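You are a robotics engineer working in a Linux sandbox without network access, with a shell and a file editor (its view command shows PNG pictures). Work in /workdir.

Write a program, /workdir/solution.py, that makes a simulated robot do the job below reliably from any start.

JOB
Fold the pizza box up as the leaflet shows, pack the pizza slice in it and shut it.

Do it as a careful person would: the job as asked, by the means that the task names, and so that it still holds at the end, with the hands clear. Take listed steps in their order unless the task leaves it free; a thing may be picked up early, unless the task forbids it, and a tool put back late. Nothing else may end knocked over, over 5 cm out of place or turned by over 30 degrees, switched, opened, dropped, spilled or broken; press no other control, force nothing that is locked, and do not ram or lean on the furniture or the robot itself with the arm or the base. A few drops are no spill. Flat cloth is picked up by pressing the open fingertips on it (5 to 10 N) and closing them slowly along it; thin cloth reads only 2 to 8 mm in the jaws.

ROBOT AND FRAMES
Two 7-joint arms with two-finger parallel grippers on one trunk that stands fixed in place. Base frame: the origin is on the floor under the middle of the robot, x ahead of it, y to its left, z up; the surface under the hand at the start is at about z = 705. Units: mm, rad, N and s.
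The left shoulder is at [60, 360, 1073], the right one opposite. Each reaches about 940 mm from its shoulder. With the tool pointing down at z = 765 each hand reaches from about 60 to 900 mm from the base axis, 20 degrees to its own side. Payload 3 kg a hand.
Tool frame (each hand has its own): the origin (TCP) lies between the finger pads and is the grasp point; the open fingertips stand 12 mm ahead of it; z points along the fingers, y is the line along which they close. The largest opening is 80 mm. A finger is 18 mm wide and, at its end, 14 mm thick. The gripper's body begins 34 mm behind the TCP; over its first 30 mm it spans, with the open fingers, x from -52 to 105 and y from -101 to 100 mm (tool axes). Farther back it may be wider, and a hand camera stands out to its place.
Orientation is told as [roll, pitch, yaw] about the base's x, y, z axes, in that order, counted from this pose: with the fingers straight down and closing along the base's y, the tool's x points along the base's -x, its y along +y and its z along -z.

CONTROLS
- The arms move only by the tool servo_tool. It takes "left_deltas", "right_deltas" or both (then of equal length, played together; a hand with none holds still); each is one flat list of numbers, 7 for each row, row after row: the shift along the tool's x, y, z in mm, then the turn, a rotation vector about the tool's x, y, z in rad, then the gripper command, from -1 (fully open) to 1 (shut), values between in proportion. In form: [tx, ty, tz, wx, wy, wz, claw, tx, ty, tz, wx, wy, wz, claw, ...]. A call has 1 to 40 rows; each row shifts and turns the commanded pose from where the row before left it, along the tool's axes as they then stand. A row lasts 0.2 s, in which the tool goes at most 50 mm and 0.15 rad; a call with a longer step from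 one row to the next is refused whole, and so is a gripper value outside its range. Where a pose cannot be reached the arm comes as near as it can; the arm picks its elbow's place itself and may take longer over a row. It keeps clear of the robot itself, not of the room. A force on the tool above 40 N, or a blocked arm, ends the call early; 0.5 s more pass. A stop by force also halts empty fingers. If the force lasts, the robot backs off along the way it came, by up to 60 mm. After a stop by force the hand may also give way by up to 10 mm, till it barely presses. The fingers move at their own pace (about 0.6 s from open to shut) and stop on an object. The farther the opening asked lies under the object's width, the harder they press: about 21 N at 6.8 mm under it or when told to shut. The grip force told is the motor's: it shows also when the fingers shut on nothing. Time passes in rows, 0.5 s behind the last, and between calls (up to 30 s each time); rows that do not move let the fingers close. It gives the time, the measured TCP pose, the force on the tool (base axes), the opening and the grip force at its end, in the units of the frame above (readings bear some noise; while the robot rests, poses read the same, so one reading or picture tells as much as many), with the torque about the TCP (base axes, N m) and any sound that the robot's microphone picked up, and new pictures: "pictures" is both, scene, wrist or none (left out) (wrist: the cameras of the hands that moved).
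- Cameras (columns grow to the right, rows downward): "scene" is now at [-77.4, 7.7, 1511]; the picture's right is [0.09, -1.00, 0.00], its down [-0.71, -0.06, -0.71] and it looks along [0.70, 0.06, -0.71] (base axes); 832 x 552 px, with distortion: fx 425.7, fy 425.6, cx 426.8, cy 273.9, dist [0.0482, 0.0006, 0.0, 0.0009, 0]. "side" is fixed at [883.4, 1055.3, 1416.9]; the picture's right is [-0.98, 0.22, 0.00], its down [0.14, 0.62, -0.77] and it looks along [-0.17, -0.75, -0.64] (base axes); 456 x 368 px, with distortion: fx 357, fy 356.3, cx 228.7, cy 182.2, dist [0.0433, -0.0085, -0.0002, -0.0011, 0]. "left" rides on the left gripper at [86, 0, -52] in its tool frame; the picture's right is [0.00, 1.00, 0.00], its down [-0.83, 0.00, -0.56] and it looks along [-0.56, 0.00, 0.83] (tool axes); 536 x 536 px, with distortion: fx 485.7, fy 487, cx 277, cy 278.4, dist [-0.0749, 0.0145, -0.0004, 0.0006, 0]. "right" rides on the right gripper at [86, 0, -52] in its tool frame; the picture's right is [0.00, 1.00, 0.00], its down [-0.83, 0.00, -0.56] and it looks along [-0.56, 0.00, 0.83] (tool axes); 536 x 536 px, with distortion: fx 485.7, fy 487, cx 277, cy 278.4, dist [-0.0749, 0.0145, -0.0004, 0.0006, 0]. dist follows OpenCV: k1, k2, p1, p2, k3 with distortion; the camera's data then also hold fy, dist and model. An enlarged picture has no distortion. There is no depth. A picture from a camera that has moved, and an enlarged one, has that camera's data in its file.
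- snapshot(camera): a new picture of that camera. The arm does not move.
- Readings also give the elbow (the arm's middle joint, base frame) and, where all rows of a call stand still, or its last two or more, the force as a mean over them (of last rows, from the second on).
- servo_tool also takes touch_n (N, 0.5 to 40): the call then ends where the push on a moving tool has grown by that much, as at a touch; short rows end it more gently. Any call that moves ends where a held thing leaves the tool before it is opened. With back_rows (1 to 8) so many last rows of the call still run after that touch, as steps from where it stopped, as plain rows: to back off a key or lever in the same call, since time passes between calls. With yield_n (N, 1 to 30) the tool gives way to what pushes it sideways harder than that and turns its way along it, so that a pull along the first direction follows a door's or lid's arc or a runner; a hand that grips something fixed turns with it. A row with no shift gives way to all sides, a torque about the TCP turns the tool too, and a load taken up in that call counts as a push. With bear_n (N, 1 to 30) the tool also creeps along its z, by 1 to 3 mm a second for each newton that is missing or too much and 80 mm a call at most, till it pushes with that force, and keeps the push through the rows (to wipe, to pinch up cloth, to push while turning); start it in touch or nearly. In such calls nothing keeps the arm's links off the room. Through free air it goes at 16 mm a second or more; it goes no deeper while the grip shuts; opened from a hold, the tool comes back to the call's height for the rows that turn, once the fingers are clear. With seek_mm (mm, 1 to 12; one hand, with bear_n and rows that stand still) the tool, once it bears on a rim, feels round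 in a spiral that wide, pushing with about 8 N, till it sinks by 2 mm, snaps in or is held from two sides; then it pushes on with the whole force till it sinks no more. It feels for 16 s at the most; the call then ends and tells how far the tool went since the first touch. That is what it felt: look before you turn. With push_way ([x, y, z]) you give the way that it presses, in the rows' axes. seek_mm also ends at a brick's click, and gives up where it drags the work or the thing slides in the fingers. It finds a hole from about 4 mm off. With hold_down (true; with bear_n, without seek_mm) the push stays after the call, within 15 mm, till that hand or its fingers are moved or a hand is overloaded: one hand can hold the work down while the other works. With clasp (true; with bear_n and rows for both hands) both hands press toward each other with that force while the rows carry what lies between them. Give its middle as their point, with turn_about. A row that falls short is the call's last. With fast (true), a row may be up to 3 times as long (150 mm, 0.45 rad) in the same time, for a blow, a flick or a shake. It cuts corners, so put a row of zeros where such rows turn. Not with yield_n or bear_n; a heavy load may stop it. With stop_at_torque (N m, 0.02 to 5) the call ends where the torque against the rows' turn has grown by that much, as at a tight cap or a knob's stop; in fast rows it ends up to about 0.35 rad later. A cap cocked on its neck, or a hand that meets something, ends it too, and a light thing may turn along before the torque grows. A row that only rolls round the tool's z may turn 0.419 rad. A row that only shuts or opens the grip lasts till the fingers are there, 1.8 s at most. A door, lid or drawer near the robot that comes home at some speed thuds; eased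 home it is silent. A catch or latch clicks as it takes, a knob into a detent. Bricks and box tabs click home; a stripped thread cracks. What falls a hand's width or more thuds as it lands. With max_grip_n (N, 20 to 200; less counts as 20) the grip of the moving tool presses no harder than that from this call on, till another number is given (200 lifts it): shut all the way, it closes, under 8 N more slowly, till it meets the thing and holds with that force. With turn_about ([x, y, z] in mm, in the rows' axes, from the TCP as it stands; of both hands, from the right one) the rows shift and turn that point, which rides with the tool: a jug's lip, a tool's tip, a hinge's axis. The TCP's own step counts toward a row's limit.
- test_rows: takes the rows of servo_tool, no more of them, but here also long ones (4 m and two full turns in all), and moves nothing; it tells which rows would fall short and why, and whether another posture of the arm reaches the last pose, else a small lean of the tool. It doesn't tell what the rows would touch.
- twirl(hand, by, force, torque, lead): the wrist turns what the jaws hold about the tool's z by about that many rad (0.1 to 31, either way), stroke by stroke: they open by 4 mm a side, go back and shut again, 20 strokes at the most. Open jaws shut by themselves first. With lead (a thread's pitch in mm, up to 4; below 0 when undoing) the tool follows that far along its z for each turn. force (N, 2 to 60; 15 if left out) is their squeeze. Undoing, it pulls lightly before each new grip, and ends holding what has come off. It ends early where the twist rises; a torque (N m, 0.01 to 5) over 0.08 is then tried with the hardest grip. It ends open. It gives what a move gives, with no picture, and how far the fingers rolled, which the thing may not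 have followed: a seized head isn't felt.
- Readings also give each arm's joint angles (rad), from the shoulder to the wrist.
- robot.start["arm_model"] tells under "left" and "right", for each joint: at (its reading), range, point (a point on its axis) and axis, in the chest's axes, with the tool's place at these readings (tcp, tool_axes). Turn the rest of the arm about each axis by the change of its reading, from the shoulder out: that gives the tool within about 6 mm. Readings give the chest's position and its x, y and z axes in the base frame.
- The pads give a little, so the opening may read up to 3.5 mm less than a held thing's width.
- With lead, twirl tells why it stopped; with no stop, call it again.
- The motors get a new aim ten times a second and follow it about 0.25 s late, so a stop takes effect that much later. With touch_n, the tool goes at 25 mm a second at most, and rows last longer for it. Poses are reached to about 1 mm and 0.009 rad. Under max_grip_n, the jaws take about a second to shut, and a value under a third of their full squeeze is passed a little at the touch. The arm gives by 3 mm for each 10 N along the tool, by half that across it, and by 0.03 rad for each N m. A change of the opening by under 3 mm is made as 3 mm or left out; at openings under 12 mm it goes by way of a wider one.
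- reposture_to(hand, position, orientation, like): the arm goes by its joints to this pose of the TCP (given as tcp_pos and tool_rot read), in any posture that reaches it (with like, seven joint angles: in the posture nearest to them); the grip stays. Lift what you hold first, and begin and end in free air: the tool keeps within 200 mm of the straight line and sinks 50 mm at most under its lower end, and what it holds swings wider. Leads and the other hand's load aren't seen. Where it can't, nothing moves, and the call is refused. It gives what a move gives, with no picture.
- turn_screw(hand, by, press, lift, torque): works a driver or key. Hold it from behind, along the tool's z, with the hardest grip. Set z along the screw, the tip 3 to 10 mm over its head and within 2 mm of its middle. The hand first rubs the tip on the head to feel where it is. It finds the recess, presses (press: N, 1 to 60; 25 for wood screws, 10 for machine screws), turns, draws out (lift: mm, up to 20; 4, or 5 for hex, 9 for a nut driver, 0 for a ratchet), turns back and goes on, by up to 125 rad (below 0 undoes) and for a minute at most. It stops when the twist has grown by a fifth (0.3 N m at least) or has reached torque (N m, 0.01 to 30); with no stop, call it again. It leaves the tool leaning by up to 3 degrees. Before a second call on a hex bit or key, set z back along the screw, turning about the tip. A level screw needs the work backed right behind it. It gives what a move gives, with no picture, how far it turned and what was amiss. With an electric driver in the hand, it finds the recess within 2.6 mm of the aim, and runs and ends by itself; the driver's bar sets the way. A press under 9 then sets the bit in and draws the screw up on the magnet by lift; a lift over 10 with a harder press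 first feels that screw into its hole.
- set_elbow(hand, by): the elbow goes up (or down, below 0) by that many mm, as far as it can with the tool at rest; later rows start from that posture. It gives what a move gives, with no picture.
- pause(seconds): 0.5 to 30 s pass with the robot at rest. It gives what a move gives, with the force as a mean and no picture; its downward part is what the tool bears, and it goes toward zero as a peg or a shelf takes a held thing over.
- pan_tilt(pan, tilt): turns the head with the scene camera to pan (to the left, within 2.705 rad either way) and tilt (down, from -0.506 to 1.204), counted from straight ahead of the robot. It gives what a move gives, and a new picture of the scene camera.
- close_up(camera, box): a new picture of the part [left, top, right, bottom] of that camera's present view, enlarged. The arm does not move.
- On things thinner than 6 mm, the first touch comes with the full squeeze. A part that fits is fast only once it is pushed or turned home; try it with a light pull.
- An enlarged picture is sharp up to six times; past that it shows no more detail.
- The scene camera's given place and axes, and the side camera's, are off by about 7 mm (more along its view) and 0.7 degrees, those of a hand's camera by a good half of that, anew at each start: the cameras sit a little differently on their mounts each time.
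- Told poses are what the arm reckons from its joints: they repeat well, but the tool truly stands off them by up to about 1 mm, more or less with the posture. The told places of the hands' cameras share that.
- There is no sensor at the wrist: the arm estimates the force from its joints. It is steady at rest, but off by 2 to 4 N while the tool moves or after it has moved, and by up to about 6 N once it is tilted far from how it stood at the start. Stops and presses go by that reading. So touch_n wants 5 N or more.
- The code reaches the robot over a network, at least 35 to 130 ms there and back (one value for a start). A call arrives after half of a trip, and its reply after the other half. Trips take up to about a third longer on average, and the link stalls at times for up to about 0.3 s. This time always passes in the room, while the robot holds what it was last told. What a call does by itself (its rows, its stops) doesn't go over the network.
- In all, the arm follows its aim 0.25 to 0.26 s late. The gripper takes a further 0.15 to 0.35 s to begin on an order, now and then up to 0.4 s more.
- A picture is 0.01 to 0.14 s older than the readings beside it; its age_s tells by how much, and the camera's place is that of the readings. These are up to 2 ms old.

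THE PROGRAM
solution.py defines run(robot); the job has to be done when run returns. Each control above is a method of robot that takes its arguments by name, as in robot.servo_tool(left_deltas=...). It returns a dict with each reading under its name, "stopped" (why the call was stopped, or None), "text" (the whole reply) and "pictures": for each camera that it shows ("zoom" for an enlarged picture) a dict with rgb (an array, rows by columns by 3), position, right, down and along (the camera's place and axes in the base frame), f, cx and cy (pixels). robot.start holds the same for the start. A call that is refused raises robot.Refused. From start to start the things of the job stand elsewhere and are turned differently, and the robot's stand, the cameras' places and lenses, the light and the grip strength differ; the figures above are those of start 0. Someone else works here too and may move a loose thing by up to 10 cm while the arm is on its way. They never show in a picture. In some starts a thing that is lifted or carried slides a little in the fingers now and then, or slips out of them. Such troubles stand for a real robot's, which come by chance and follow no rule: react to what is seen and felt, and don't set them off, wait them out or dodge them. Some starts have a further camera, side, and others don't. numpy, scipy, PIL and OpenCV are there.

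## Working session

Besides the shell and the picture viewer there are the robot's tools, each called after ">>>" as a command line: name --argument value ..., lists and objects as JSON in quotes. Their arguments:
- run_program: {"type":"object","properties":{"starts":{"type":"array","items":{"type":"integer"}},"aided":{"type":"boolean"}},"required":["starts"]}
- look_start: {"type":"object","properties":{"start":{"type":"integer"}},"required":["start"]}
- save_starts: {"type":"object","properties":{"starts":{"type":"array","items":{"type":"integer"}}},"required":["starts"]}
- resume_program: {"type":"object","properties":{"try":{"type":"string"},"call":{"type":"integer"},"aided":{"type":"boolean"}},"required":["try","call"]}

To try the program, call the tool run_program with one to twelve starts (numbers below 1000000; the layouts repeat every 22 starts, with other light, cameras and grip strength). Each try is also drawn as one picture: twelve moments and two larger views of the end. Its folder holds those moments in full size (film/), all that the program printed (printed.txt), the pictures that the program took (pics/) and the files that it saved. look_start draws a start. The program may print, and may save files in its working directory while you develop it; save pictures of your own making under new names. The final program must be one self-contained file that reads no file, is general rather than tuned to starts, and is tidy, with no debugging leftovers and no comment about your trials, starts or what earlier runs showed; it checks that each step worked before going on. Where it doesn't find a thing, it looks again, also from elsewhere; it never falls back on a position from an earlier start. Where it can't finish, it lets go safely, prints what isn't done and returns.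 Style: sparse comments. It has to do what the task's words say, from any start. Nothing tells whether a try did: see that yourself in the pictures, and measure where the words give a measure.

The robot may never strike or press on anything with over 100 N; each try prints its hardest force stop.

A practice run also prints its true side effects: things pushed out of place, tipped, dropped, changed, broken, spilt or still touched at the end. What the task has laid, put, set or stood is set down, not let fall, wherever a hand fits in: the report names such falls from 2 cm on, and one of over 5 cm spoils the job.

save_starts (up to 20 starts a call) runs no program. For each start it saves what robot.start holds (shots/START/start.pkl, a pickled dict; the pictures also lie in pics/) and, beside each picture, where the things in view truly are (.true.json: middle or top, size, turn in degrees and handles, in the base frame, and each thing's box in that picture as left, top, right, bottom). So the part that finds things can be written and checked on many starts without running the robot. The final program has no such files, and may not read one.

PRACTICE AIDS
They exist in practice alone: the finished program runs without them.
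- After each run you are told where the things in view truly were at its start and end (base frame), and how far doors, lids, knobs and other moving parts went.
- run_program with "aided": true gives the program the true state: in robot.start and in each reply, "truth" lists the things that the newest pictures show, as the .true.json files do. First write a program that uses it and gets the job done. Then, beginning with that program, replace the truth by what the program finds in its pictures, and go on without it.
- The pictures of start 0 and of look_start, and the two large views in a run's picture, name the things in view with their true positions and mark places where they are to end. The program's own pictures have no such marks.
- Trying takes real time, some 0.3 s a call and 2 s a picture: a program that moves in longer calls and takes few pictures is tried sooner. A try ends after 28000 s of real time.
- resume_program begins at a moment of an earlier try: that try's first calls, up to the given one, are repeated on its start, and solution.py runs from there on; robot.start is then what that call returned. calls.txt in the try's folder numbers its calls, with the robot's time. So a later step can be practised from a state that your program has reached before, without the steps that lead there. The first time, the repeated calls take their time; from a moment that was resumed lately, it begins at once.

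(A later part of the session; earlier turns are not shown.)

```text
truly, at the start (base frame, mm): pizza box middle [630.0, 131.0, 706.0], turned 10.0 degrees; pizza slice middle [586.0, -232.0, 726.0], turned -85.0 degrees; pizza box inside top [630.0, 133.0, 708.0], turned 10.0 degrees; pizza plate middle [590.0, -232.0, 714.0], turned -85.0 degrees; pizza box left back ear middle [508.0, 212.0, 706.0], turned to 0.0 degrees (shut 90.0, open 0.0); pizza box left side middle [525.0, 113.0, 706.0], turned to -0.0 degrees (shut 90.0, open 0.0); pizza box back wall middle [612.0, 234.0, 706.0], turned to -0.0 degrees (shut 90.0, open 0.0); pizza box left lid wing middle [502.0, 318.0, 706.0], turned to 0.0 degrees (shut 90.0, open 0.0); pizza box inner wall middle [659.0, -35.0, 706.0], turned to -0.0 degrees (shut 90.0, open 0.0); pizza box lid middle [595.0, 331.0, 706.0], turned to 0.0 degrees (shut 90.0, open 0.0); pizza box left front ear middle [543.0, 15.0, 706.0], turned to -0.0 degrees (shut 90.0, open 0.0); pizza box wall top middle [654.0, -3.0, 706.0], turned to -0.0 degrees (shut 90.0, open 0.0); pizza box front wall middle [648.0, 29.0, 706.0], turned to -0.0 degrees (shut 90.0, open 0.0); pizza box right back ear middle [717.0, 248.0, 706.0], turned to 0.0 degrees (shut 90.0, open 0.0); pizza box right side middle [735.0, 150.0, 706.0], turned to -0.0 degrees (shut 90.0, open 0.0); pizza box right lid wing middle [688.0, 350.0, 706.0], turned to 0.0 degrees (shut 90.0, open 0.0)
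truly, at the end (base frame, mm): pizza box middle [562.0, 76.0, 706.0], turned 6.0 degrees; pizza box inside top [562.0, 78.0, 708.0], turned 6.0 degrees; pizza box wall top middle [570.0, 5.0, 766.0], turned to 85.9 degrees (shut 90.0, open 0.0); pizza box front wall middle [570.0, 2.0, 736.0], turned to 89.5 degrees (shut 90.0, open 0.0); pizza box inner wall middle [569.0, 9.0, 737.0], turned to 93.4 degrees (shut 90.0, open 0.0); pizza box lid flap middle [569.0, 14.0, 737.0], turned to 86.3 degrees (shut 90.0, open 0.0); pizza box back wall middle [555.0, 151.0, 736.0], turned to 87.9 degrees (shut 90.0, open 0.0); pizza box left back ear middle [508.0, 142.0, 736.0], turned to 89.5 degrees (shut 90.0, open 0.0); pizza plate middle [590.0, -232.0, 714.0], turned -85.0 degrees; pizza box lid middle [562.0, 83.0, 764.0], turned to 93.6 degrees (shut 90.0, open 0.0); pizza box right lid wing middle [632.0, 87.0, 741.0], turned to 94.8 degrees (shut 90.0, open 0.0); pizza box left lid wing middle [491.0, 73.0, 741.0], turned to 90.5 degrees (shut 90.0, open 0.0); pizza box left side middle [486.0, 68.0, 736.0], turned to 89.6 degrees (shut 90.0, open 0.0); pizza box right side middle [639.0, 84.0, 736.0], turned to 89.6 degrees (shut 90.0, open 0.0)
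truly, parts that move: pizza box left back ear turns from 90 (shut) to 0 (open) degrees: 0 at the start, -34.2 to 148.2 on the way, 89.5 at the end; pizza box left side turns from 90 (shut) to 0 (open) degrees: -0 at the start, -0 to 150 on the way, 89.6 at the end; pizza box back wall turns from 90 (shut) to 0 (open) degrees: -0 at the start, -2.2 to 90.4 on the way, 87.9 at the end; pizza box left lid wing turns from 90 (shut) to 0 (open) degrees: 0 at the start, 0 to 157.4 on the way, 90.5 at the end; pizza box inner wall turns from 90 (shut) to 0 (open) degrees: -0 at the start, -0 to 126.6 on the way, 93.4 at the end; pizza box lid turns from 90 (shut) to 0 (open) degrees: 0 at the start, -0.9 to 93.6 on the way, 93.6 at the end; pizza box left front ear turns from 90 (shut) to 0 (open) degrees: -0 at the start, -33.8 to 145.1 on the way, 89.6 at the end; pizza box wall top turns from 90 (shut) to 0 (open) degrees: -0 at the start, -0.2 to 88.8 on the way, 85.9 at the end
The box is folded, packed and shut.

start 229: the program ran to its end; ended at 886 s after 364 calls; force stops 0; side effects: none; picture: runs/070_start229/film.png
truly, at the start (base frame, mm): pizza box middle [669.0, 197.0, 706.0], turned -13.0 degrees; pizza slice middle [666.0, -186.0, 726.0], turned -92.0 degrees; pizza box inside top [670.0, 199.0, 708.0], turned -13.0 degrees; pizza box left lid wing middle [623.0, 419.0, 706.0], turned to 0.0 degrees (shut 90.0, open 0.0); pizza box left back ear middle [588.0, 319.0, 706.0], turned to 0.0 degrees (shut 90.0, open 0.0); pizza plate middle [670.0, -186.0, 714.0], turned -92.0 degrees; pizza box lid middle [714.0, 395.0, 706.0], turned to 0.0 degrees (shut 90.0, open 0.0); pizza box back wall middle [692.0, 299.0, 706.0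], turned to -0.0 degrees (shut 90.0, open 0.0); pizza box left side middle [566.0, 221.0, 706.0], turned to -0.0 degrees (shut 90.0, open 0.0); pizza box lid flap middle [735.0, 486.0, 706.0], turned to 0.0 degrees (shut 90.0, open 0.0); pizza box right lid wing middle [807.0, 377.0, 706.0], turned to 0.0 degrees (shut 90.0, open 0.0); coffee mill crank middle [790.0, -537.0, 903.0], turned to 0.0 degrees (shut 0.0, open 360.0); pizza box right back ear middle [795.0, 271.0, 706.0], turned to 0.0 degrees (shut 90.0, open 0.0); pizza box left front ear middle [544.0, 123.0, 706.0], turned to -0.0 degrees (shut 90.0, open 0.0); pizza box inner wall middle [632.0, 32.0, 706.0], turned to -0.0 degrees (shut 90.0, open 0.0); coffee mill middle [790.0, -470.0, 788.0], turned -90.0 degrees
truly, at the end (base frame, mm): pizza box inside top [587.0, 84.0, 708.0], turned 6.0 degrees; pizza box wall top middle [595.0, 12.0, 765.0], turned to 91.2 degrees (shut 90.0, open 0.0); pizza box front wall middle [596.0, 9.0, 736.0], turned to 89.5 degrees (shut 90.0, open 0.0); pizza box inner wall middle [595.0, 16.0, 736.0], turned to 88.1 degrees (shut 90.0, open 0.0); pizza box back wall middle [579.0, 157.0, 736.0], turned to 88.2 degrees (shut 90.0, open 0.0); pizza plate middle [670.0, -186.0, 714.0], turned -92.0 degrees; pizza box lid middle [587.0, 90.0, 762.0], turned to 94.5 degrees (shut 90.0, open 0.0); pizza box left lid wing middle [516.0, 79.0, 740.0], turned to 92.8 degrees (shut 90.0, open 0.0); pizza box right lid wing middle [657.0, 95.0, 740.0], turned to 93.4 degrees (shut 90.0, open 0.0); pizza box left side middle [511.0, 74.0, 736.0], turned to 89.7 degrees (shut 90.0, open 0.0); pizza box right side middle [663.0, 91.0, 736.0], turned to 89.7 degrees (shut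 90.0, open 0.0)
truly, parts that move: pizza box left lid wing turns from 90 (shut) to 0 (open) degrees: 0 at the start, 0 to 159.8 on the way, 92.8 at the end; pizza box left back ear turns from 90 (shut) to 0 (open) degrees: 0 at the start, -27.8 to 148.1 on the way, 89.5 at the end; pizza box lid turns from 90 (shut) to 0 (open) degrees: 0 at the start, -0.8 to 94.5 on the way, 94.5 at the end; pizza box back wall turns from 90 (shut) to 0 (open) degrees: -0 at the start, -2.5 to 90.4 on the way, 88.2 at the end; pizza box left side turns from 90 (shut) to 0 (open) degrees: -0 at the start, -0.1 to 148.4 on the way, 89.7 at the end; pizza box lid flap turns from 90 (shut) to 0 (open) degrees: 0 at the start, 0 to 116.4 on the way, 85.3 at the end; pizza box right lid wing turns from 90 (shut) to 0 (open) degrees: 0 at the start, 0 to 157.5 on the way, 93.4 at the end; coffee mill crank turns from 0 (shut) to 360 (open) degrees: 0 at the start, 0 to 0 on the way, 0 at the end
The box is folded, packed and shut.

start 230: the program ran to its end; ended at 924 s after 404 calls; force stops 0; side effects: none; picture: runs/070_start230/film.png
truly, at the start (base frame, mm): pizza box middle [609.0, 229.0, 706.0], turned 5.0 degrees; pizza slice middle [569.0, -84.0, 726.0], turned -86.0 degrees; pizza box inside top [609.0, 230.0, 708.0], turned 5.0 degrees; pizza box left back ear middle [494.0, 318.0, 706.0], turned to 0.0 degrees (shut 90.0, open 0.0); pizza box left lid wing middle [496.0, 424.0, 706.0], turned to 0.0 degrees (shut 90.0, open 0.0); pizza box back wall middle [599.0, 332.0, 706.0], turned to -0.0 degrees (shut 90.0, open 0.0); pizza box left side middle [503.0, 219.0, 706.0], turned to -0.0 degrees (shut 90.0, open 0.0); pizza plate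 middle [573.0, -84.0, 714.0], turned -86.0 degrees; pizza box lid middle [590.0, 430.0, 706.0], turned to 0.0 degrees (shut 90.0, open 0.0); coffee mill crank middle [740.0, -437.0, 903.0], turned to 0.0 degrees (shut 0.0, open 360.0); coffee mill middle [740.0, -370.0, 788.0], turned -90.0 degrees; coffee mill drawer middle [718.0, -370.0, 737.0], slid to 0.0 (shut 0.0, open 75.0); pizza box lid flap middle [581.0, 523.0, 706.0], turned to 0.0 degrees (shut 90.0, open 0.0); pizza box left front ear middle [513.0, 119.0, 706.0], turned to -0.0 degrees (shut 90.0, open 0.0); pizza box inner wall middle [625.0, 60.0, 706.0], turned to -0.0 degrees (shut 90.0, open 0.0); pizza box right back ear middle [705.0, 338.0, 706.0], turned to 0.0 degrees (shut 90.0, open 0.0)
truly, at the end (base frame, mm): pizza box middle [562.0, 135.0, 706.0], turned 5.0 degrees; pizza box wall top middle [569.0, 64.0, 766.0], turned to 85.5 degrees (shut 90.0, open 0.0); pizza plate middle [573.0, -84.0, 714.0], turned -86.0 degrees; pizza box front wall middle [569.0, 61.0, 736.0], turned to 89.5 degrees (shut 90.0, open 0.0); pizza box inner wall middle [568.0, 68.0, 737.0], turned to 93.8 degrees (shut 90.0, open 0.0); pizza box lid flap middle [568.0, 72.0, 738.0], turned to 86.9 degrees (shut 90.0, open 0.0); pizza box back wall middle [556.0, 210.0, 736.0], turned to 87.9 degrees (shut 90.0, open 0.0); pizza box lid middle [562.0, 142.0, 764.0], turned to 93.0 degrees (shut 90.0, open 0.0); pizza box right lid wing middle [632.0, 145.0, 742.0], turned to 94.9 degrees (shut 90.0, open 0.0); pizza box left lid wing middle [491.0, 133.0, 742.0], turned to 92.5 degrees (shut 90.0, open 0.0); pizza box left side middle [486.0, 128.0, 736.0], turned to 89.6 degrees (shut 90.0, open 0.0); pizza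 box right side middle [639.0, 142.0, 736.0], turned to 89.6 degrees (shut 90.0, open 0.0); coffee mill middle [740.0, -370.0, 788.0], turned -90.0 degrees; coffee mill crank middle [740.0, -437.0, 903.0], turned to 0.0 degrees (shut 0.0, open 360.0); coffee mill drawer middle [718.0, -370.0, 737.0], slid to 0.0 (shut 0.0, open 75.0); coffee pad middle [850.0, -275.0, 723.0], turned 0.0 degrees
truly, parts that move: pizza box left back ear turns from 90 (shut) to 0 (open) degrees: 0 at the start, -29.8 to 148 on the way, 89.5 at the end; pizza box left lid wing turns from 90 (shut) to 0 (open) degrees: 0 at the start, 0 to 159.4 on the way, 92.5 at the end; pizza box back wall turns from 90 (shut) to 0 (open) degrees: -0 at the start, -10.6 to 90.4 on the way, 87.9 at the end; pizza box left side turns from 90 (shut) to 0 (open) degrees: -0 at the start, -0 to 148.9 on the way, 89.6 at the end; pizza box lid turns from 90 (shut) to 0 (open) degrees: 0 at the start, -0.9 to 93 on the way, 93 at the end; coffee mill crank turns from 0 (shut) to 360 (open) degrees: 0 at the start, 0 to 0 on the way, 0 at the end; coffee mill drawer slides from 0 (shut) to 75 (open) mm: 0 at the start, 0 to 0 on the way, 0 at the end; pizza box lid flap turns from 90 (shut) to 0 (open) degrees: 0 at the start, 0 to 119.2 on the way, 86.9 at the end
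The box is folded, packed and shut.

start 231: the program ran to its end; ended at 854 s after 379 calls; force stops 0; side effects: none; picture: runs/070_start231/film.png
truly, at the start (base frame, mm): pizza box middle [656.0, 188.0, 706.0], turned -5.0 degrees; pizza slice middle [664.0, -178.0, 726.0], turned -74.0 degrees; pizza box inside top [656.0, 189.0, 708.0], turned -5.0 degrees; pizza box left back ear middle [559.0, 297.0, 706.0], turned to 0.0 degrees (shut 90.0, open 0.0); pizza box left side middle [550.0, 197.0, 706.0], turned to -0.0 degrees (shut 90.0, open 0.0); pizza box left lid wing middle [580.0, 401.0, 706.0], turned to 0.0 degrees (shut 90.0, open 0.0); pizza box back wall middle [665.0, 291.0, 706.0], turned to -0.0 degrees (shut 90.0, open 0.0); pizza box left front ear middle [541.0, 97.0, 706.0], turned to -0.0 degrees (shut 90.0, open 0.0); pizza plate middle [669.0, -177.0, 714.0], turned -74.0 degrees; pizza box lid middle [674.0, 389.0, 706.0], turned to 0.0 degrees (shut 90.0, open 0.0); pizza box front wall middle [647.0, 84.0, 706.0], turned to -0.0 degrees (shut 90.0, open 0.0); pizza box right back ear middle [770.0, 278.0, 706.0], turned to 0.0 degrees (shut 90.0, open 0.0); pizza box wall top middle [644.0, 52.0, 706.0], turned to -0.0 degrees (shut 90.0, open 0.0); pizza box right side middle [762.0, 178.0, 706.0], turned to -0.0 degrees (shut 90.0, open 0.0); pizza box lid flap middle [682.0, 482.0, 706.0], turned to 0.0 degrees (shut 90.0, open 0.0); pizza box right lid wing middle [768.0, 384.0, 706.0], turned to 0.0 degrees (shut 90.0, open 0.0)
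truly, at the end (base frame, mm): pizza box middle [584.0, 79.0, 706.0], turned 5.0 degrees; pizza slice middle [582.0, 82.0, 724.0], turned -84.0 degrees; pizza box inside top [584.0, 81.0, 708.0], turned 5.0 degrees; pizza box wall top middle [591.0, 9.0, 765.0], turned to 91.4 degrees (shut 90.0, open 0.0); pizza box front wall middle [592.0, 5.0, 736.0], turned to 89.5 degrees (shut 90.0, open 0.0); pizza box inner wall middle [591.0, 12.0, 736.0], turned to 87.9 degrees (shut 90.0, open 0.0); pizza box left front ear middle [544.0, 4.0, 736.0], turned to 89.6 degrees (shut 90.0, open 0.0); pizza box lid flap middle [591.0, 17.0, 736.0], turned to 86.4 degrees (shut 90.0, open 0.0); pizza box right front ear middle [638.0, 13.0, 736.0], turned to 89.6 degrees (shut 90.0, open 0.0); pizza plate middle [669.0, -177.0, 714.0], turned -74.0 degrees; pizza box back wall middle [577.0, 154.0, 736.0], turned to 88.5 degrees (shut 90.0, open 0.0); pizza box right back ear middle [625.0, 154.0, 736.0], turned to 89.5 degrees (shut 90.0, open 0.0); pizza box left back ear middle [531.0, 145.0, 736.0], turned to 89.5 degrees (shut 90.0, open 0.0); pizza box lid middle [584.0, 86.0, 763.0], turned to 93.5 degrees (shut 90.0, open 0.0); pizza box left lid wing middle [513.0, 76.0, 741.0], turned to 90.3 degrees (shut 90.0, open 0.0); pizza box right lid wing middle [654.0, 90.0, 741.0], turned to 95.6 degrees (shut 90.0, open 0.0)
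truly, parts that move: pizza box left back ear turns from 90 (shut) to 0 (open) degrees: 0 at the start, -28.8 to 148 on the way, 89.5 at the end; pizza box left side turns from 90 (shut) to 0 (open) degrees: -0 at the start, -0.2 to 148.7 on the way, 89.6 at the end; pizza box left lid wing turns from 90 (shut) to 0 (open) degrees: 0 at the start, 0 to 157.8 on the way, 90.3 at the end; pizza box back wall turns from 90 (shut) to 0 (open) degrees: -0 at the start, -3.5 to 90.4 on the way, 88.5 at the end; pizza box left front ear turns from 90 (shut) to 0 (open) degrees: -0 at the start, -28.4 to 144.6 on the way, 89.6 at the end; pizza box lid turns from 90 (shut) to 0 (open) degrees: 0 at the start, -0.7 to 93.5 on the way, 93.5 at the end; pizza box front wall turns from 90 (shut) to 0 (open) degrees: -0 at the start, -4.5 to 90.5 on the way, 89.5 at the end; pizza box right back ear turns from 90 (shut) to 0 (open) degrees: 0 at the start, -27.9 to 146.2 on the way, 89.5 at the end
The box is folded, packed and shut.
```

```bash
cd /workdir; ls runs/070_start222; ls runs/070_start222/pics | wc -l; for s in 220 221 222 223 224 225 226 227 228 229 230 231; do echo "== $s"; grep -n -i "click\|thud\|crack" runs/070_start$s/calls.txt | cut -c1-200; done; head -5 runs/070_start222/calls.txt
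```

```text
calls.txt
film
film.png
pics
printed.txt
solution.py
88
== 220
== 221
== 222
== 223
== 224
== 225
== 226
== 227
== 228
== 229
== 230
== 231
1 0.1 s snapshot
2 2.8 s servo_tool
3 2.9 s snapshot
4 5.8 s servo_tool
5 5.8 s snapshot
```

```bash
cd /workdir; cat src/d_job.py
```

```text
# ---------------------------------------------------------------- the job

MIDDLE = vec(650, 150, 0)

# name: point on the crease, way to the free edge, length, the tool's axes for prying and for pushing
EDGES = {
    'near': (vec(-76.5, -35, 0), -U, 59.3, ori(-90, 5, 2), ori(-90, 0, 2)),
    'far': (vec(76.5, -35, 0), U, 59.3, ori(-90, -5, 2), ori(-90, 0, 2)),
    'top': (vec(0, -136.5, 0), -V, 61, ori(0, 0, 5), ori(0)),
    'near_wing': (vec(-72, 234, 0), -U, 50.5, ori(-90, 5, 5), ori(-90, 0, 5)),
    'far_wing': (vec(72, 234, 0), U, 50.5, ori(-90, -5, 5), ori(-90, 0, 5)),
    'flap': (vec(0, 271, 0), V, 49.5, ori(0, 0, -5), ori(-90, 0, 10))}

# hand, point on the card, the tool's axes, opening
ON_INNER = 'right', vec(0, -168, 3), ori(90, 0, -15), OPEN
ON_INNER_END = 'right', vec(0, -182, 3), ori(90, 0, -18), OPEN
ON_LID = 'left', vec(0, 160, 3), ori(-90, 0, 24), OPEN
OVER_TRAY = 'right', vec(0, 152, 3), ori(90, 0, -25), 44
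ON_WALL = 'right', vec(86, -66, 62), ori(90, 0, -28), OPEN

# hand, the v looked at, the tool's yaw and lean
FROM_BEHIND = 'left', 90, -90, 0
FROM_FRONT = 'right', -60, 90, 0
AT_LID = 'left', 240, -90, 0
AT_FLAP = 'left', 245, 0, 12
AT_BACK = 'left', 150, 0, 12
AT_TRAY = 'right', 0, 0, 14
AT_INNER = 'right', -95, 0, 12
GLANCES = (0, 400), (20, 480), (-20, 480)  # turned aside, and from how far
HAND_BODY = vec(*[(x, y, z) for x in (-40, 40) for y in (-105, 105) for z in range(-270, 0, 60)])
BACK_CREASE = vec(0, 74.1, 1.5)
SLICE_WIDTH, SLICE_GRIP, BOX_FLOOR = 35.3, 28.5, 3.5


def close(pose, other, mm, degrees):
    return np.hypot(*(pose - other)[:2]) < mm and abs(sin(pose[2] - other[2])) < sin(degrees)


def roomiest(yaws, spare):
    """The pose of the box that leaves the most to spare; spare(spot) lists the margins in mm."""
    x, y, yaw = np.meshgrid(np.arange(450, 780, 5.0), np.arange(-100, 350, 5.0), yaws)

    def spot(u, v):
        return x + 1j * y + (u + 1j * v) * np.exp(1j * np.radians(yaw))

    best = (np.exp(-np.array(spare(spot)) / 12).sum(0) + 0.003 * np.abs(yaw)).argmin()
    return vec(x.flat[best], y.flat[best], yaw.flat[best])


def tray_place(plate, edge):
    """Where both hands reach the sides and ears, clear of the plate."""
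    left, right, plate = (complex(*p) for p in (SHOULDER['left'], SHOULDER['right'], plate))
    return roomiest(np.arange(-15, 11, 2.5), lambda spot: [
        780 - abs(spot(47, -38) - right), 780 - abs(spot(146, -35) - left), abs(spot(-150, -35) - left) - 320,
        *[abs(spot(*p) - plate) - 95 for p in ((-72, -200), (72, -200), (0, -240))],
        abs(spot(0, -290) - plate) - 75, spot(0, 0).imag - 125, 825 - abs(spot(0, 63) - right),
        *[spot(-62, v).real - edge for v in (-182, 160)]])


def lid_place(plate, edge):
    """Where the right hand can hold the lid down while the left one reaches its wings."""
    left, right, plate = (complex(*p) for p in (SHOULDER['left'], SHOULDER['right'], plate))
    return roomiest([5], lambda spot: [
        820 - abs(spot(-13, 152) - right), 780 - abs(spot(86, -66) - right), abs(spot(-130, 234) - left) - 330,
        *[abs(spot(u, -76) - plate) - 115 for u in (-77, 0, 77)], spot(0, 0).imag - max(plate.imag + 100, 30),
        *[spot(*p).real - edge for p in ((-80, -74), (-80, 74), (-60, 234))], edge + 210 - spot(0, 0).real])


class Job(Rig):

    def __init__(self, robot):
        super().__init__(robot)
        self.mounts = {hand: np.zeros(6) for hand in HANDS}
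        self.folds = dict.fromkeys(PANELS, 0.0)
        self.plate = self.edge = self.holding = self.last_look = None
        self.laid = False

    def steps(self):
        return [('finding the blank, the plate and the table edge', self.survey),
                ('sliding the blank to where both hands reach', self.place_blank),
                ('the near side', lambda: self.fold_side('near')),
                ('the far side', lambda: self.fold_side('far')),
                ('the far back ear', lambda: self.fold_ear('far_back', ON_INNER_END, -90, 148)),
                ('the near back ear', lambda: self.fold_ear('near_back', ON_INNER_END, -90, 148)),
                ('the near front ear', lambda: self.fold_ear('near_front', ON_LID, 90, 145)),
                ('the far front ear', lambda: self.fold_ear('far_front', ON_LID, 90, 145)),
                ('the front wall', self.raise_front),
                ('the inner wall', self.roll_inner),
                ('moving the tray to where both hands reach', self.hold_lid),
                ('the near wing', lambda: self.fold_wing('near_wing')),
                ('the far wing', lambda: self.fold_wing('far_wing')),
                ('the flap', self.fold_flap),
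                ('the back wall', self.raise_back),
                ('packing the slice', self.pack),
                ('shutting the lid', self.shut)]

    # ------------------------------------------------------------ looking

    def view(self, hand):
        view = View(self.robot.snapshot(camera=hand)['pictures'][hand], hand, self.mounts[hand])
        other = self.measured(OTHER[hand])
        view.hide(other.place + HAND_BODY @ other.axes.T)
        return view

    def go(self, hand, v, yaw, lean, distance=400, pose=None):
        """Take a hand to where its camera looks at the box (or at the thing at pose)."""
        R = turn(0, 0, yaw) @ ori(0, lean)
        clear = 240 if hand == 'left' and self.folds['back'] else 150
        self.swing(hand, self.at(v * V, R, LENS + distance * GAZE, pose, gap=OPEN), clear)

    def look(self, hand, *where, **how):
        self.go(hand, *where, **how)
        return self.view(hand)

    def locate(self, view, unsure=(), span=130, twist=35):
        """Follow the box from where it was; where that fits badly, search round about."""
        unsure = [*unsure, *(name for name in ('front', 'back') if 0 < self.folds[name] < 80)]
        only = sorted(set(PANELS) - family(unsure))
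        pose, quality = fit([view], self.pose, self.folds, only, near=True)
        if quality < 0.85:
            found = search(view, self.pose, self.folds, only, span, twist)
            if found[1] > min(max(quality + 0.1, 0.78), quality + 0.45):
                pose, quality = found
        if quality > 0.45:
            self.pose = pose
        view.learn(self.pose, self.folds)
        return quality

    def see(self, lookout, **limits):
        """Find the box anew, and the angle of each named panel, up to its limit."""
        self.last_look = lookout, limits
        hand, v, yaw, lean = lookout
        unsure = [name for name in limits if self.folds[name] > 45]
        for aside, distance in GLANCES:
            view = self.look(hand, v, yaw + aside, lean, distance)
            if self.locate(view, unsure, *((24, 5) if self.holding else ())) > 0.45 or self.holding:
                break
        else:
            raise Trouble('the box is not to be seen')
        for name, limit in limits.items():
            self.folds[name] = read_angle(view, self.pose, self.folds, name, np.arange(limit, -1, -2.0))
        return view

    def watch(self):
        """Make sure, with the left hand's camera as it stands, that the box has not been moved."""
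        before = self.pose
        if self.locate(self.view('left')) < 0.25 or not close(self.pose, before, 9, 3):
            raise Trouble('the box has been moved')

    def find_blank(self):
        """The blank's known size also tells how far the left camera sits off along its view."""
        hand, v, yaw, lean = FROM_BEHIND
        for aside, distance in GLANCES:
            view, mounts = self.look(hand, v, yaw + aside, lean, distance), dict(self.mounts)
            pose, quality = fit([view], search(view, self.pose, self.folds)[0], self.folds, PANELS, mounts)
            if quality > 0.6:
                self.pose, self.mounts = pose, mounts
                return
        raise Trouble('the blank is not to be seen')

    def survey(self):
        self.pose = MIDDLE
        if self.locate(self.view('left'), span=170) < 0.6:
            self.find_blank()
        self.plate = self.edge = None
        for back, y in ((70, -180), (140, -150), (10, -250), (30, -90)):
            view = self.look('right', 0, 0, 19, 420, pose=(self.pose[0] - back, y, 0))
            piece = find_slice(view, PLATE_FLOOR)
            if self.plate is None and piece is not None:
                self.plate = find_plate(view, piece)
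            if self.plate is not None:
                self.edge = find_table_edge(view, self.plate)
            if self.edge:
                return
        raise Trouble('the plate or the edge of the table is not to be seen')

    def calibrate(self):
        """Work out how the cameras sit on the hands, from views of the blank from three sides."""
        views = [self.look(*lookout) for lookout in (
            ('left', 170, 60, 0), ('left', 130, -15, 12), FROM_BEHIND,
            ('right', -110, -45, 12), ('right', -70, 15, 12), FROM_FRONT)]
        mounts = dict(self.mounts)
        pose, quality = fit(views, self.pose, self.folds, PANELS, mounts)
        if quality < 0.5:
            raise Trouble('the views of the blank do not agree')
        self.pose, self.mounts = pose, mounts

    # ------------------------------------------------------------ holding and shifting

    def hold(self, spot, force):
        """One hand keeps the card down; the hand that did so before stays till it is needed."""
        hand, point, R, gap = spot
        if self.holding is not spot:
            self.press(hand, point, R, force, gap)
        elif abs(self.force(hand)[2] - force) > 7:
            self.bear_down(hand, force, True)
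        self.holding = spot

    def slide(self, goal):
        spots = {'left': (vec(0, 215, 3), ori(-90)), 'right': (vec(-45, -100, 3), ori(0, -15))}
        for hand, (point, R) in spots.items():
            self.press(hand, point, R, 8, gap=0, stay=False)
        change = 1.08 * (goal - self.pose)  # the fingertips slip a little on the card
        count = 3 + int((np.hypot(*change[:2]) + 4 * abs(change[2])) // 14)
        poses = [self.pose + change * i / count for i in range(1, count + 1)]
        ways = {hand: [self.at(vec(*point[:2], self.tip(hand)[2]), R, pose=pose) for pose in poses]
                for hand, (point, R) in spots.items()}
        self.pose = goal
        self.play(ways, bear_n=8)
        self.go(*FROM_FRONT)

    def place_blank(self):
        goal = tray_place(self.plate, self.edge)
        for _ in range(4):
            self.find_blank()
            if close(self.pose, goal, 12, 3):
                self.calibrate()
                self.last_look = FROM_BEHIND, {}
                self.hold(ON_INNER, 25)
                return self.watch()
            self.slide(goal)
        raise Trouble('the blank does not follow the hands')

    def place_tray(self):
        """Drag the tray by its front wall."""
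        goal, wall = lid_place(self.plate, self.edge), vec(0, -70.6, 26)
        self.holding = None
        for _ in range(3):
            self.see(FROM_BEHIND)
            if close(self.pose, goal, 15, 6):
                return
            self.swing('right', self.at(wall, ori(0), gap=30), 110)
            self.watch()
            self.pinch('right', self.at(wall, ori(0)), 30, (7, 11))
            self.pose = goal
            self.move('right', self.at(wall + 0.5 * Z, ori(0), step=12), self.at(wall, ori(0)))
            self.let_go('right', 24, 70)
        raise Trouble('the tray does not follow the hand')

    def hold_lid(self):
        self.place_tray()
        self.see(AT_LID)
        self.hold(OVER_TRAY, 24)
        self.watch()

    # ------------------------------------------------------------ folding

    def pry(self, hand, name, to=75):
        """Raise a flat panel by the friction of the shut fingers on its edge."""
        crease, way, length, R, _ = EDGES[name]
        face = vec(0, -14 * np.sign(R[:, 1] @ way), 12)

        def at(r, z, step=40):
            return self.at(crease + r * way + z * Z, R, face, gap=0, step=step)

        self.swing(hand, at(length + 10, 80), 100)
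        self.move(hand, at(length + 7, 10, 25), at(length + 6, -3, 2))
        z = floor = self.tip(hand, face)[2]
        r = length + 3
        for _ in range(5):
            self.move(hand, at(r + 3, z, 1.5), at(r, z, 1.5))
            idle = self.force(hand) @ way
            while self.force(hand) @ way - idle < 9 and r > length - 19:
                r -= 1.5
                z -= max(0, self.tip(hand, face)[2] - floor - 0.3)
                self.move(hand, at(r, z, 1.5))
            here = self.tip(hand, face)
            reached = (here - crease) @ way
            if reached < length + 1.5:
                break
            floor, r = max(here[2] + 0.9, 0.5), reached + 1  # caught on the edge of the table
            z += floor - here[2]
        else:
            raise Trouble('the fingers do not get to the edge of the card')
        arm = length - 3
        self.move(hand, *[at(r - arm * (1 - cos(t)), z + arm * sin(t), 1.5 if t <= 10 else 2.5)
                          for t in range(5, to + 1, 5)])
        self.move(hand, *[at((length + 4) * cos(t), (length + 4) * sin(t), 10)
                          for t in np.linspace(to - 10, 30, 4)], at(length + 15, 32))
        self.folds[name] = 0.45 * to

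    def push(self, hand, name, to, seconds, force=0):
        """Bend a raised panel well past upright and keep it there; card springs back by two fifths."""
        crease, way, length, _, R = EDGES[name]
        start = min(self.folds[name], 34)
        depth = min(length / 4, length * sin(start) - 8)
        side = -np.round(R.T @ way)

        def at(r, t, out=0, step=40):
            touch = side * (14 + depth / 3 if side[1] else 9.5) + TIP - depth * Z
            if t > 108:
                touch, r = side * (14 if side[1] else 6) + TIP, r - 0.9 * depth
            radial, normal = way * cos(t) + Z * sin(t), Z * cos(t) - way * sin(t)
            return self.at(crease + r * radial + 1.5 * (Z - normal) + out * way, R, touch, gap=0, step=step)

        self.swing(hand, at(length, start + 15, 30), 90)
        self.move(hand, at(length, start + 15, 30, 15), at(length, start, 12, 10))
        self.move(hand, *[at(length - 1, t, step=5) for t in np.linspace(start, to, 16)])
        if force:
            self.bear(hand, force, 15)
            if not 13 < self.tip(hand)[2] < 34:
                self.folds[name] = 60
                raise Trouble('the fingers did not bear on the panel')
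        self.pause(seconds)
        self.folds[name] = rest = 0.6 * (to + 0.4 * force)
        self.move(hand, *[at(length, t, step=8) for t in np.linspace(to, rest - 15, 7)],
                  at(length, rest - 15, 20))

    def stand_up(self, name, lookout, *pushing):
        """Pry a panel off the table if it still lies there, then push it over."""
        if self.folds[name] < 16:
            self.pry(lookout[0], name)
            self.expect(name, lookout, 16)
        self.push(lookout[0], name, *pushing)
< truncated lines 317-353 >
..._INNER, 140, 8)
        self.see(AT_INNER)
        held = placed('inner', {'top': 90})[0].T @ ori(0)

        def at(front, slope, step=40):
            R, t = placed('inner', {'front': front, 'top': (slope - front) / 2, 'inner': (slope - front) / 2})
            return self.at(R @ vec(0, -190, 1.5) + t, R @ held, TCP, step=step)

        self.pinch('right', at(0, 80), 60)
        self.move('right', *[at(93 * s, 78 + 34 * s, 5) for s in np.linspace(0, 1, 13)])
        self.pause(8)
        self.folds.update(front=50, top=29, inner=29)
        self.move('right', *[at(front, 112) for front in np.linspace(93, 55, 5)])
        self.let_go('right', 40, 40)

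    def roll_inner(self):
        """One finger backs the front wall while the other rolls the inner wall down into the slots."""
        self.last_look = FROM_BEHIND, {}
        self.hold(ON_LID, 22)

        def at(v, z, lean, gap, step=40):
            return self.at(vec(0, v, z), ori(0, 0, -lean), vec(0, -gap / 2, 12), gap=gap, step=step)

        def move(*way, **options):
            self.move('right', *way, may_slip=True, **options)

        def seat(opening):
            move(*[at(-77, 22, 0, opening)] * 6)
            self.bear('right', 26, 18, may_slip=True)
            move(self.aim['right'].but(up=9, gap=opening + 4))
            self.sync('right')

        self.swing('right', at(-180, 110, 40, 45), 130)
        move(at(-165, 58, 40, 45, 20), max_grip_n=200)
        for v, z, lean in ((-122, 41, 42), (-98, 43, 46), (-77, 45, 46), (-76.5, 52, 20), (-76.5, 55, 0)):
            move(at(v, z, lean, 45, 5))
        for force in (10, 15):
            self.bear('right', force, may_slip=True)
        move(self.aim['right'].but(up=9))
        self.sync('right')
        move(*[at(-76, 22, 0, gap) for gap in range(42, 17, -3)])
        for opening in (13, 10, 10.6, 9.5, 10, 10.3):
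            move(*[at(-76, 22, 0, min(self.gap('right') - 3, 18)).but(gap=0)] * 4)
            for _ in range(5):  # rocking walks the tabs over the floor
                gap = self.gap('right')
                if gap < 10 or self.clicks:
                    break
                move(*[at(-76, 22, lean, max(gap - 2 - i / 3, 9.4)).but(gap=0)
                       for i, lean in enumerate((2, 4, 6, 8, 10, 12, 12, 12, 9, 6, 3, 0, 0, 0))])
            seat(opening)
            if self.clicks:
                break
        else:
            move(*[at(-79, 26, 0, gap) for gap in range(20, OPEN + 1, 10)], at(-79, 90, 0, OPEN, 15))
            raise Trouble('the tabs do not click into the slots')
        if opening < 13:
            seat(13)
        self.folds.update(near=89, far=89, near_front=90, far_front=90, front=90, top=90, inner=90)
        self.let_go('right', 24, 70)
        self.swing('right', self.at(vec(0, -90, 120), ori(0), gap=30), 110)

    def fold_wing(self, name):
        self.hold(OVER_TRAY, 24)
        self.stand_up(name, AT_LID, 160, 8)
        self.expect(name, AT_LID, 80)

    def fold_flap(self):
        """The flap stays short of square: it is what wedges the lid shut."""
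        self.hold(OVER_TRAY, 24)
        self.stand_up('flap', AT_FLAP, 115, 6)
        self.expect('flap', AT_FLAP, 54)

    def lid_slope(self):
        R, t = placed('lid', self.folds)
        _, v, z = R @ vec(0, 271, 1.5) + t - BACK_CREASE
        return np.degrees(np.arctan2(z, v))

    def behind_lid(self, u, slope, out, R, tool, step):
        """An open hand at the lid's far edge, where that has turned about the back crease."""
        point = BACK_CREASE + u * U + 197 * (V * cos(slope) + Z * sin(slope)) + out * V
        return self.at(point, R, tool, gap=OPEN, step=step)

    def hoist_lid(self):
        """Lift the lid by a wing, so that it stays high enough for a finger to get under it."""
        wing, start = self.folds['near_wing'], self.folds['back']
        held = placed('near_wing', {'near_wing': 90})[0].T @ ori(-90, 0, 3)

        def at(back):
            R, t = placed('near_wing', {'near_wing': wing - back / 8, 'back': back})
            return self.at(R @ vec(-109, 212, 1.5) + t, turn(-back / 3, 0, 0) @ R @ held, TCP, step=8)

        self.pinch('left', at(start), 30)
        self.move('left', *map(at, np.linspace(start, 60, 13)))
        self.pause(5)
        self.folds.update(back=17, lid=6)
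        self.move('left', *map(at, np.linspace(60, 24, 5)))
        self.let_go('left', 30)

    def raise_back(self):
        self.holding = None
        self.swivel.update(left=20, right=30)
        self.go(*AT_LID)
        self.see(AT_TRAY)
        self.swivel['right'] = 50
        self.hold(ON_WALL, 18)
        self.go(*FROM_BEHIND)
        self.watch()
        if self.folds['back'] < 10:
            self.hoist_lid()
            self.expect('back', AT_BACK, 10)

        def at(slope, out=0, step=8):
            R = ori(-90, 0, np.interp(slope, (20, 85), (30, 20)))
            return self.behind_lid(86, slope, out, R, vec(-11, 0, 0), step)

        start = max(self.lid_slope() - 10, 10)
        self.swing('left', at(start, 50), 240)
        self.move('left', at(start, 50, 25), at(start, 12, 12), *map(at, np.linspace(start, 91, 13)))
        self.pause(6)
        self.folds.update(back=36, lid=8)
        self.move('left', *[at(slope, step=15) for slope in np.linspace(91, 38, 5)], at(36, 40, 40))
        self.expect('back', AT_BACK, 24)

    # ------------------------------------------------------------ packing and shutting

    def inside(self, piece, margin=0):
        B, o = frame(self.pose)
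        corners = (on_table(piece, vec((-51, 0, 0), (51, 25, 0), (51, -25, 0))) - o) @ B
        return bool((np.abs(corners[:, :2]) < 74 + margin).all())

    def slice_floor(self, piece):
        if self.inside(piece, 12):
            return BOX_FLOOR
        return PLATE_FLOOR if np.linalg.norm(piece[:2] - self.plate) < 60 else 0

    def seek_slice(self):
        for dx, dy, distance in ((0, 0, 340), (-60, 0, 460), (-60, -110, 440), (-60, 110, 440)):
            view = self.look('right', 0, 0, 12, distance, pose=(*self.plate + (dx, dy), 0))
            piece = find_slice(view, PLATE_FLOOR)
            if piece is not None:
                plate = find_plate(view, piece)
                self.plate = self.plate if plate is None else plate
                return piece
        raise Trouble('the slice is not to be seen')

    def over_slice(self, piece):
        """Go to above the slice and see that it lies still; gives its pose, and the hand's yaw on it."""
        for _ in range(4):
            piece = self.seek_slice() if piece is None else piece
            floor, facing = self.slice_floor(piece), 0 if cos(piece[2]) > -0.2 else 180
            self.swing('right', self.at(vec(0, 0, floor + 100), ori(facing), TCP, piece, gap=SLICE_WIDTH + 16), 100)
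            seen = find_slice(self.view('right'), floor)
            if seen is not None and close(seen, piece, 3, 3):
                return (seen + piece) / 2 if abs(seen - piece)[2] < 3 else seen, facing
            piece = seen
        raise Trouble('the slice does not lie still')

    def close_a_little(self):
        """The jaws make this order as their least step, 3 mm; being past it, they do not drive on."""
        self.pause(0.5)
        self.move('right', self.aim['right'].but(gap=self.gap('right') - 2.3), may_slip=True)
        self.pause(0.5)

    def take_slice(self, piece):
        """Set the jaws beside the narrow end and move them up the wedge till it fits; squeeze from just clear of it."""
        def at(along, **how):
            return self.at(vec(along, 0, self.slice_floor(piece) + SLICE_GRIP), ori(facing), TCP, piece, **how)

        for least in (1.3, 1.2, 1.1, 1):
            piece, facing = self.over_slice(piece)
            self.move('right', at(1).but(up=50), max_grip_n=200)
            self.move('right', at(1, step=5), touch_n=8)
            self.move('right', at(1, gap=SLICE_WIDTH + 3.3))
            self.close_a_little()
            self.move('right', at(12.5, step=1.5), may_slip=True)
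            for along in np.arange(11.8, 4, -0.7):
                self.move('right', at(along), may_slip=True)
                if self.grip_force() < 0.25:
                    break
            grip = at(along - 0.8)
            self.move('right', grip, may_slip=True)
            self.close_a_little()
            if self.grip_force() > least:
                return grip, facing
            self.release_slice()
        raise Trouble('the jaws do not get hold of the slice')

    def grip_force(self):
        """The reading is noisy, so it is taken as a mean."""
        readings = []
        for _ in range(4):
            self.pause(0.5)
            readings.append(self.now['right_gripper_force'])
        return np.mean(readings)

    def holds_slice(self):
        return self.now['right_gripper_force'] > 0.8 and not self.now['stopped'] or self.grip_force() > 0.4

    def carry(self, *way):
        for aim in way:
            for _ in range(5):
                self.move('right', aim, may_slip=True)
                arrived = not self.now['stopped']
                if not self.holds_slice():
                    raise Trouble('the slice has slipped out of the jaws')
                if arrived:
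                    break

    def release_slice(self):
        here = self.aim['right'].but(gap=SLICE_WIDTH + 11, step=20)
        self.move('right', here, may_slip=True)
        self.move('right', here, here, here.but(up=90))

    def set_down(self, place):
        self.carry(place.but(up=30, step=15), place.but(up=10, step=10))
        self.move('right', place.but(step=4), may_slip=True)
        self.release_slice()

    def pack(self):
        """A slice that has slipped into the box is taken up again and set down properly."""
        self.holding = None
        self.swivel['right'] = 30
        self.go(*FROM_BEHIND)
        piece = find_slice(self.see(AT_TRAY), BOX_FLOOR)
        if piece is None or not self.inside(piece, 12):
            piece = None
        elif self.laid and self.inside(piece):
            return
        self.laid = False
        grip, facing = self.take_slice(piece)
        place = self.at(vec(8 * cos(facing), 3, BOX_FLOOR + SLICE_GRIP), ori(facing), TCP)
        try:
            self.carry(grip.but(up=14, step=5), grip.but(up=80, step=12), place.but(up=82, step=20))
            self.watch()
        except Trouble:
            if self.holds_slice():
                self.carry(self.aim['right'].at_least(115), grip.but(up=80, step=20))
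                self.set_down(grip)
            raise
        self.set_down(place)
        self.laid = True
        piece = find_slice(self.see(AT_TRAY), BOX_FLOOR)
        if piece is None or not self.inside(piece):
            raise Trouble('the slice is not in the box')

    def shut(self):
        self.hold(ON_WALL, 18)
        self.watch()

        def behind(slope, out=0, step=8):
            R = ori(0, 0, np.interp(slope, (40, 85), (42, 36)))
            return self.behind_lid(0, slope, out, R, vec(0, -57, 0), step)

        def on_lid(lid, r):
            (Q, t), R = placed('lid', {'back': 90, 'lid': lid}), ori(0, 0, 37)
            point = Q @ vec(0, 133 + r, -7 * abs(R[:, 1] @ Q[:, 2])) + t
            return self.at(point, R, vec(0, -47, 12), step=4)

        def astride(lid, step=40):
            """One fingertip behind the back wall, the other on the lid."""
            return self.at(vec(0, 76.3, 48), ori(0, 0, 10 + 0.94 * (90 - lid)), vec(0, 40, 11.5), step=step)

        def on_flap(lid, flap, r, off=0, step=40):
            (Q, t), R = placed('flap', {'back': 90, 'lid': lid, 'flap': flap}), ori(90, 0, -40)
            return self.at(Q @ vec(0, 271 + r, -off - 8 * abs(R[:, 0] @ Q[:, 2])) + t, R, gap=0, step=step)

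        start = self.lid_slope() - 13
        self.swing('left', behind(start, 40), 240)
        self.move('left', behind(start, 15, 25), *map(behind, np.linspace(start, 85, 7)))
        self.move('left', *[on_lid(*x) for x in ((0, 110), (15, 90), (30, 79), (43, 79))])
        self.holding = None
        self.move('right', self.at(vec(86, -74, 76), ori(90, 0, -28), step=5),
                  self.at(vec(86, -125, 100), ori(90, 0, -35), step=15),
                  self.at(vec(0, -135, 140), ori(90, 0, -40), gap=0, step=20))
        self.sync('right')
        self.move('left', on_lid(52, 79), astride(61, 4))
        self.move('right', on_flap(61, 52, 35, 10, 15),
                  *[on_flap(61, flap, 35, step=4) for flap in np.linspace(52, 116, 8)])
        for lid, flap, r in ((65, 115, 33), (68, 114, 29), (72, 109, 22), (75, 105, 16)):
            self.play({'left': [astride(lid)] * 2, 'right': [on_flap(lid, flap, r)] * 2})
        self.move('right', on_flap(75, 105, 16, 20, 5), self.at(vec(0, -130, 130), ori(90, 0, -30), step=20))
        self.move('left', *map(astride, np.linspace(75, 91, 9)))
        self.pause(8)
        self.folds.update(back=88, lid=92, flap=88, near_wing=90, far_wing=90)
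        last = self.aim['left']
        away = frame(self.pose)[0] @ V
        self.move('left', Aim(last.place + 4 * away + 15 * Z, last.axes, step=3),
                  Aim(last.place + 10 * away + 120 * Z, last.axes, step=20))
        self.go(*FROM_FRONT)
        self.pause(3)
        self.expect('lid', FROM_BEHIND, 82)

    # ------------------------------------------------------------ when a step fails

    def free_hands(self):
        """Let go of what is pinched and lift both hands clear."""
        self.holding = None
        for hand in HANDS:
            self.sync(hand)
            if 1 < self.gap(hand) < 38:
                self.move(hand, self.aim[hand].but(gap=self.gap(hand) + 14), may_slip=True)
        self.play({hand: [self.aim[hand].but(up=30, step=8), self.aim[hand].but(up=30).at_least(250)]
                   for hand in HANDS}, may_slip=True)
        self.strained.update(HANDS)

    def recover(self):
        self.free_hands()
        if self.last_look:
            self.go(*FROM_FRONT)
            self.go(*FROM_BEHIND)
            lookout, limits = self.last_look
            self.see(lookout, **limits)
        if self.folds['front'] == 90 and not close(self.pose, lid_place(self.plate, self.edge), 30, 10):
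            self.place_tray()


def attempt(job, step, tries=4):
    for i in range(tries):
        try:
            if i:
                job.recover()
            step()
            return True
        except (Trouble, job.robot.Refused) as trouble:
            print(f'  {trouble}')
    return False


def run(robot):
    job = Job(robot)
    steps = job.steps()
    for i, (name, step) in enumerate(steps):
        if not attempt(job, step):
            try:
                job.free_hands()
            except (Trouble, robot.Refused) as trouble:
                print(f'  {trouble}')
            print('Not done:', '; '.join(name for name, _ in steps[i:]))
            return
    print('The box is folded, packed and shut.')
```

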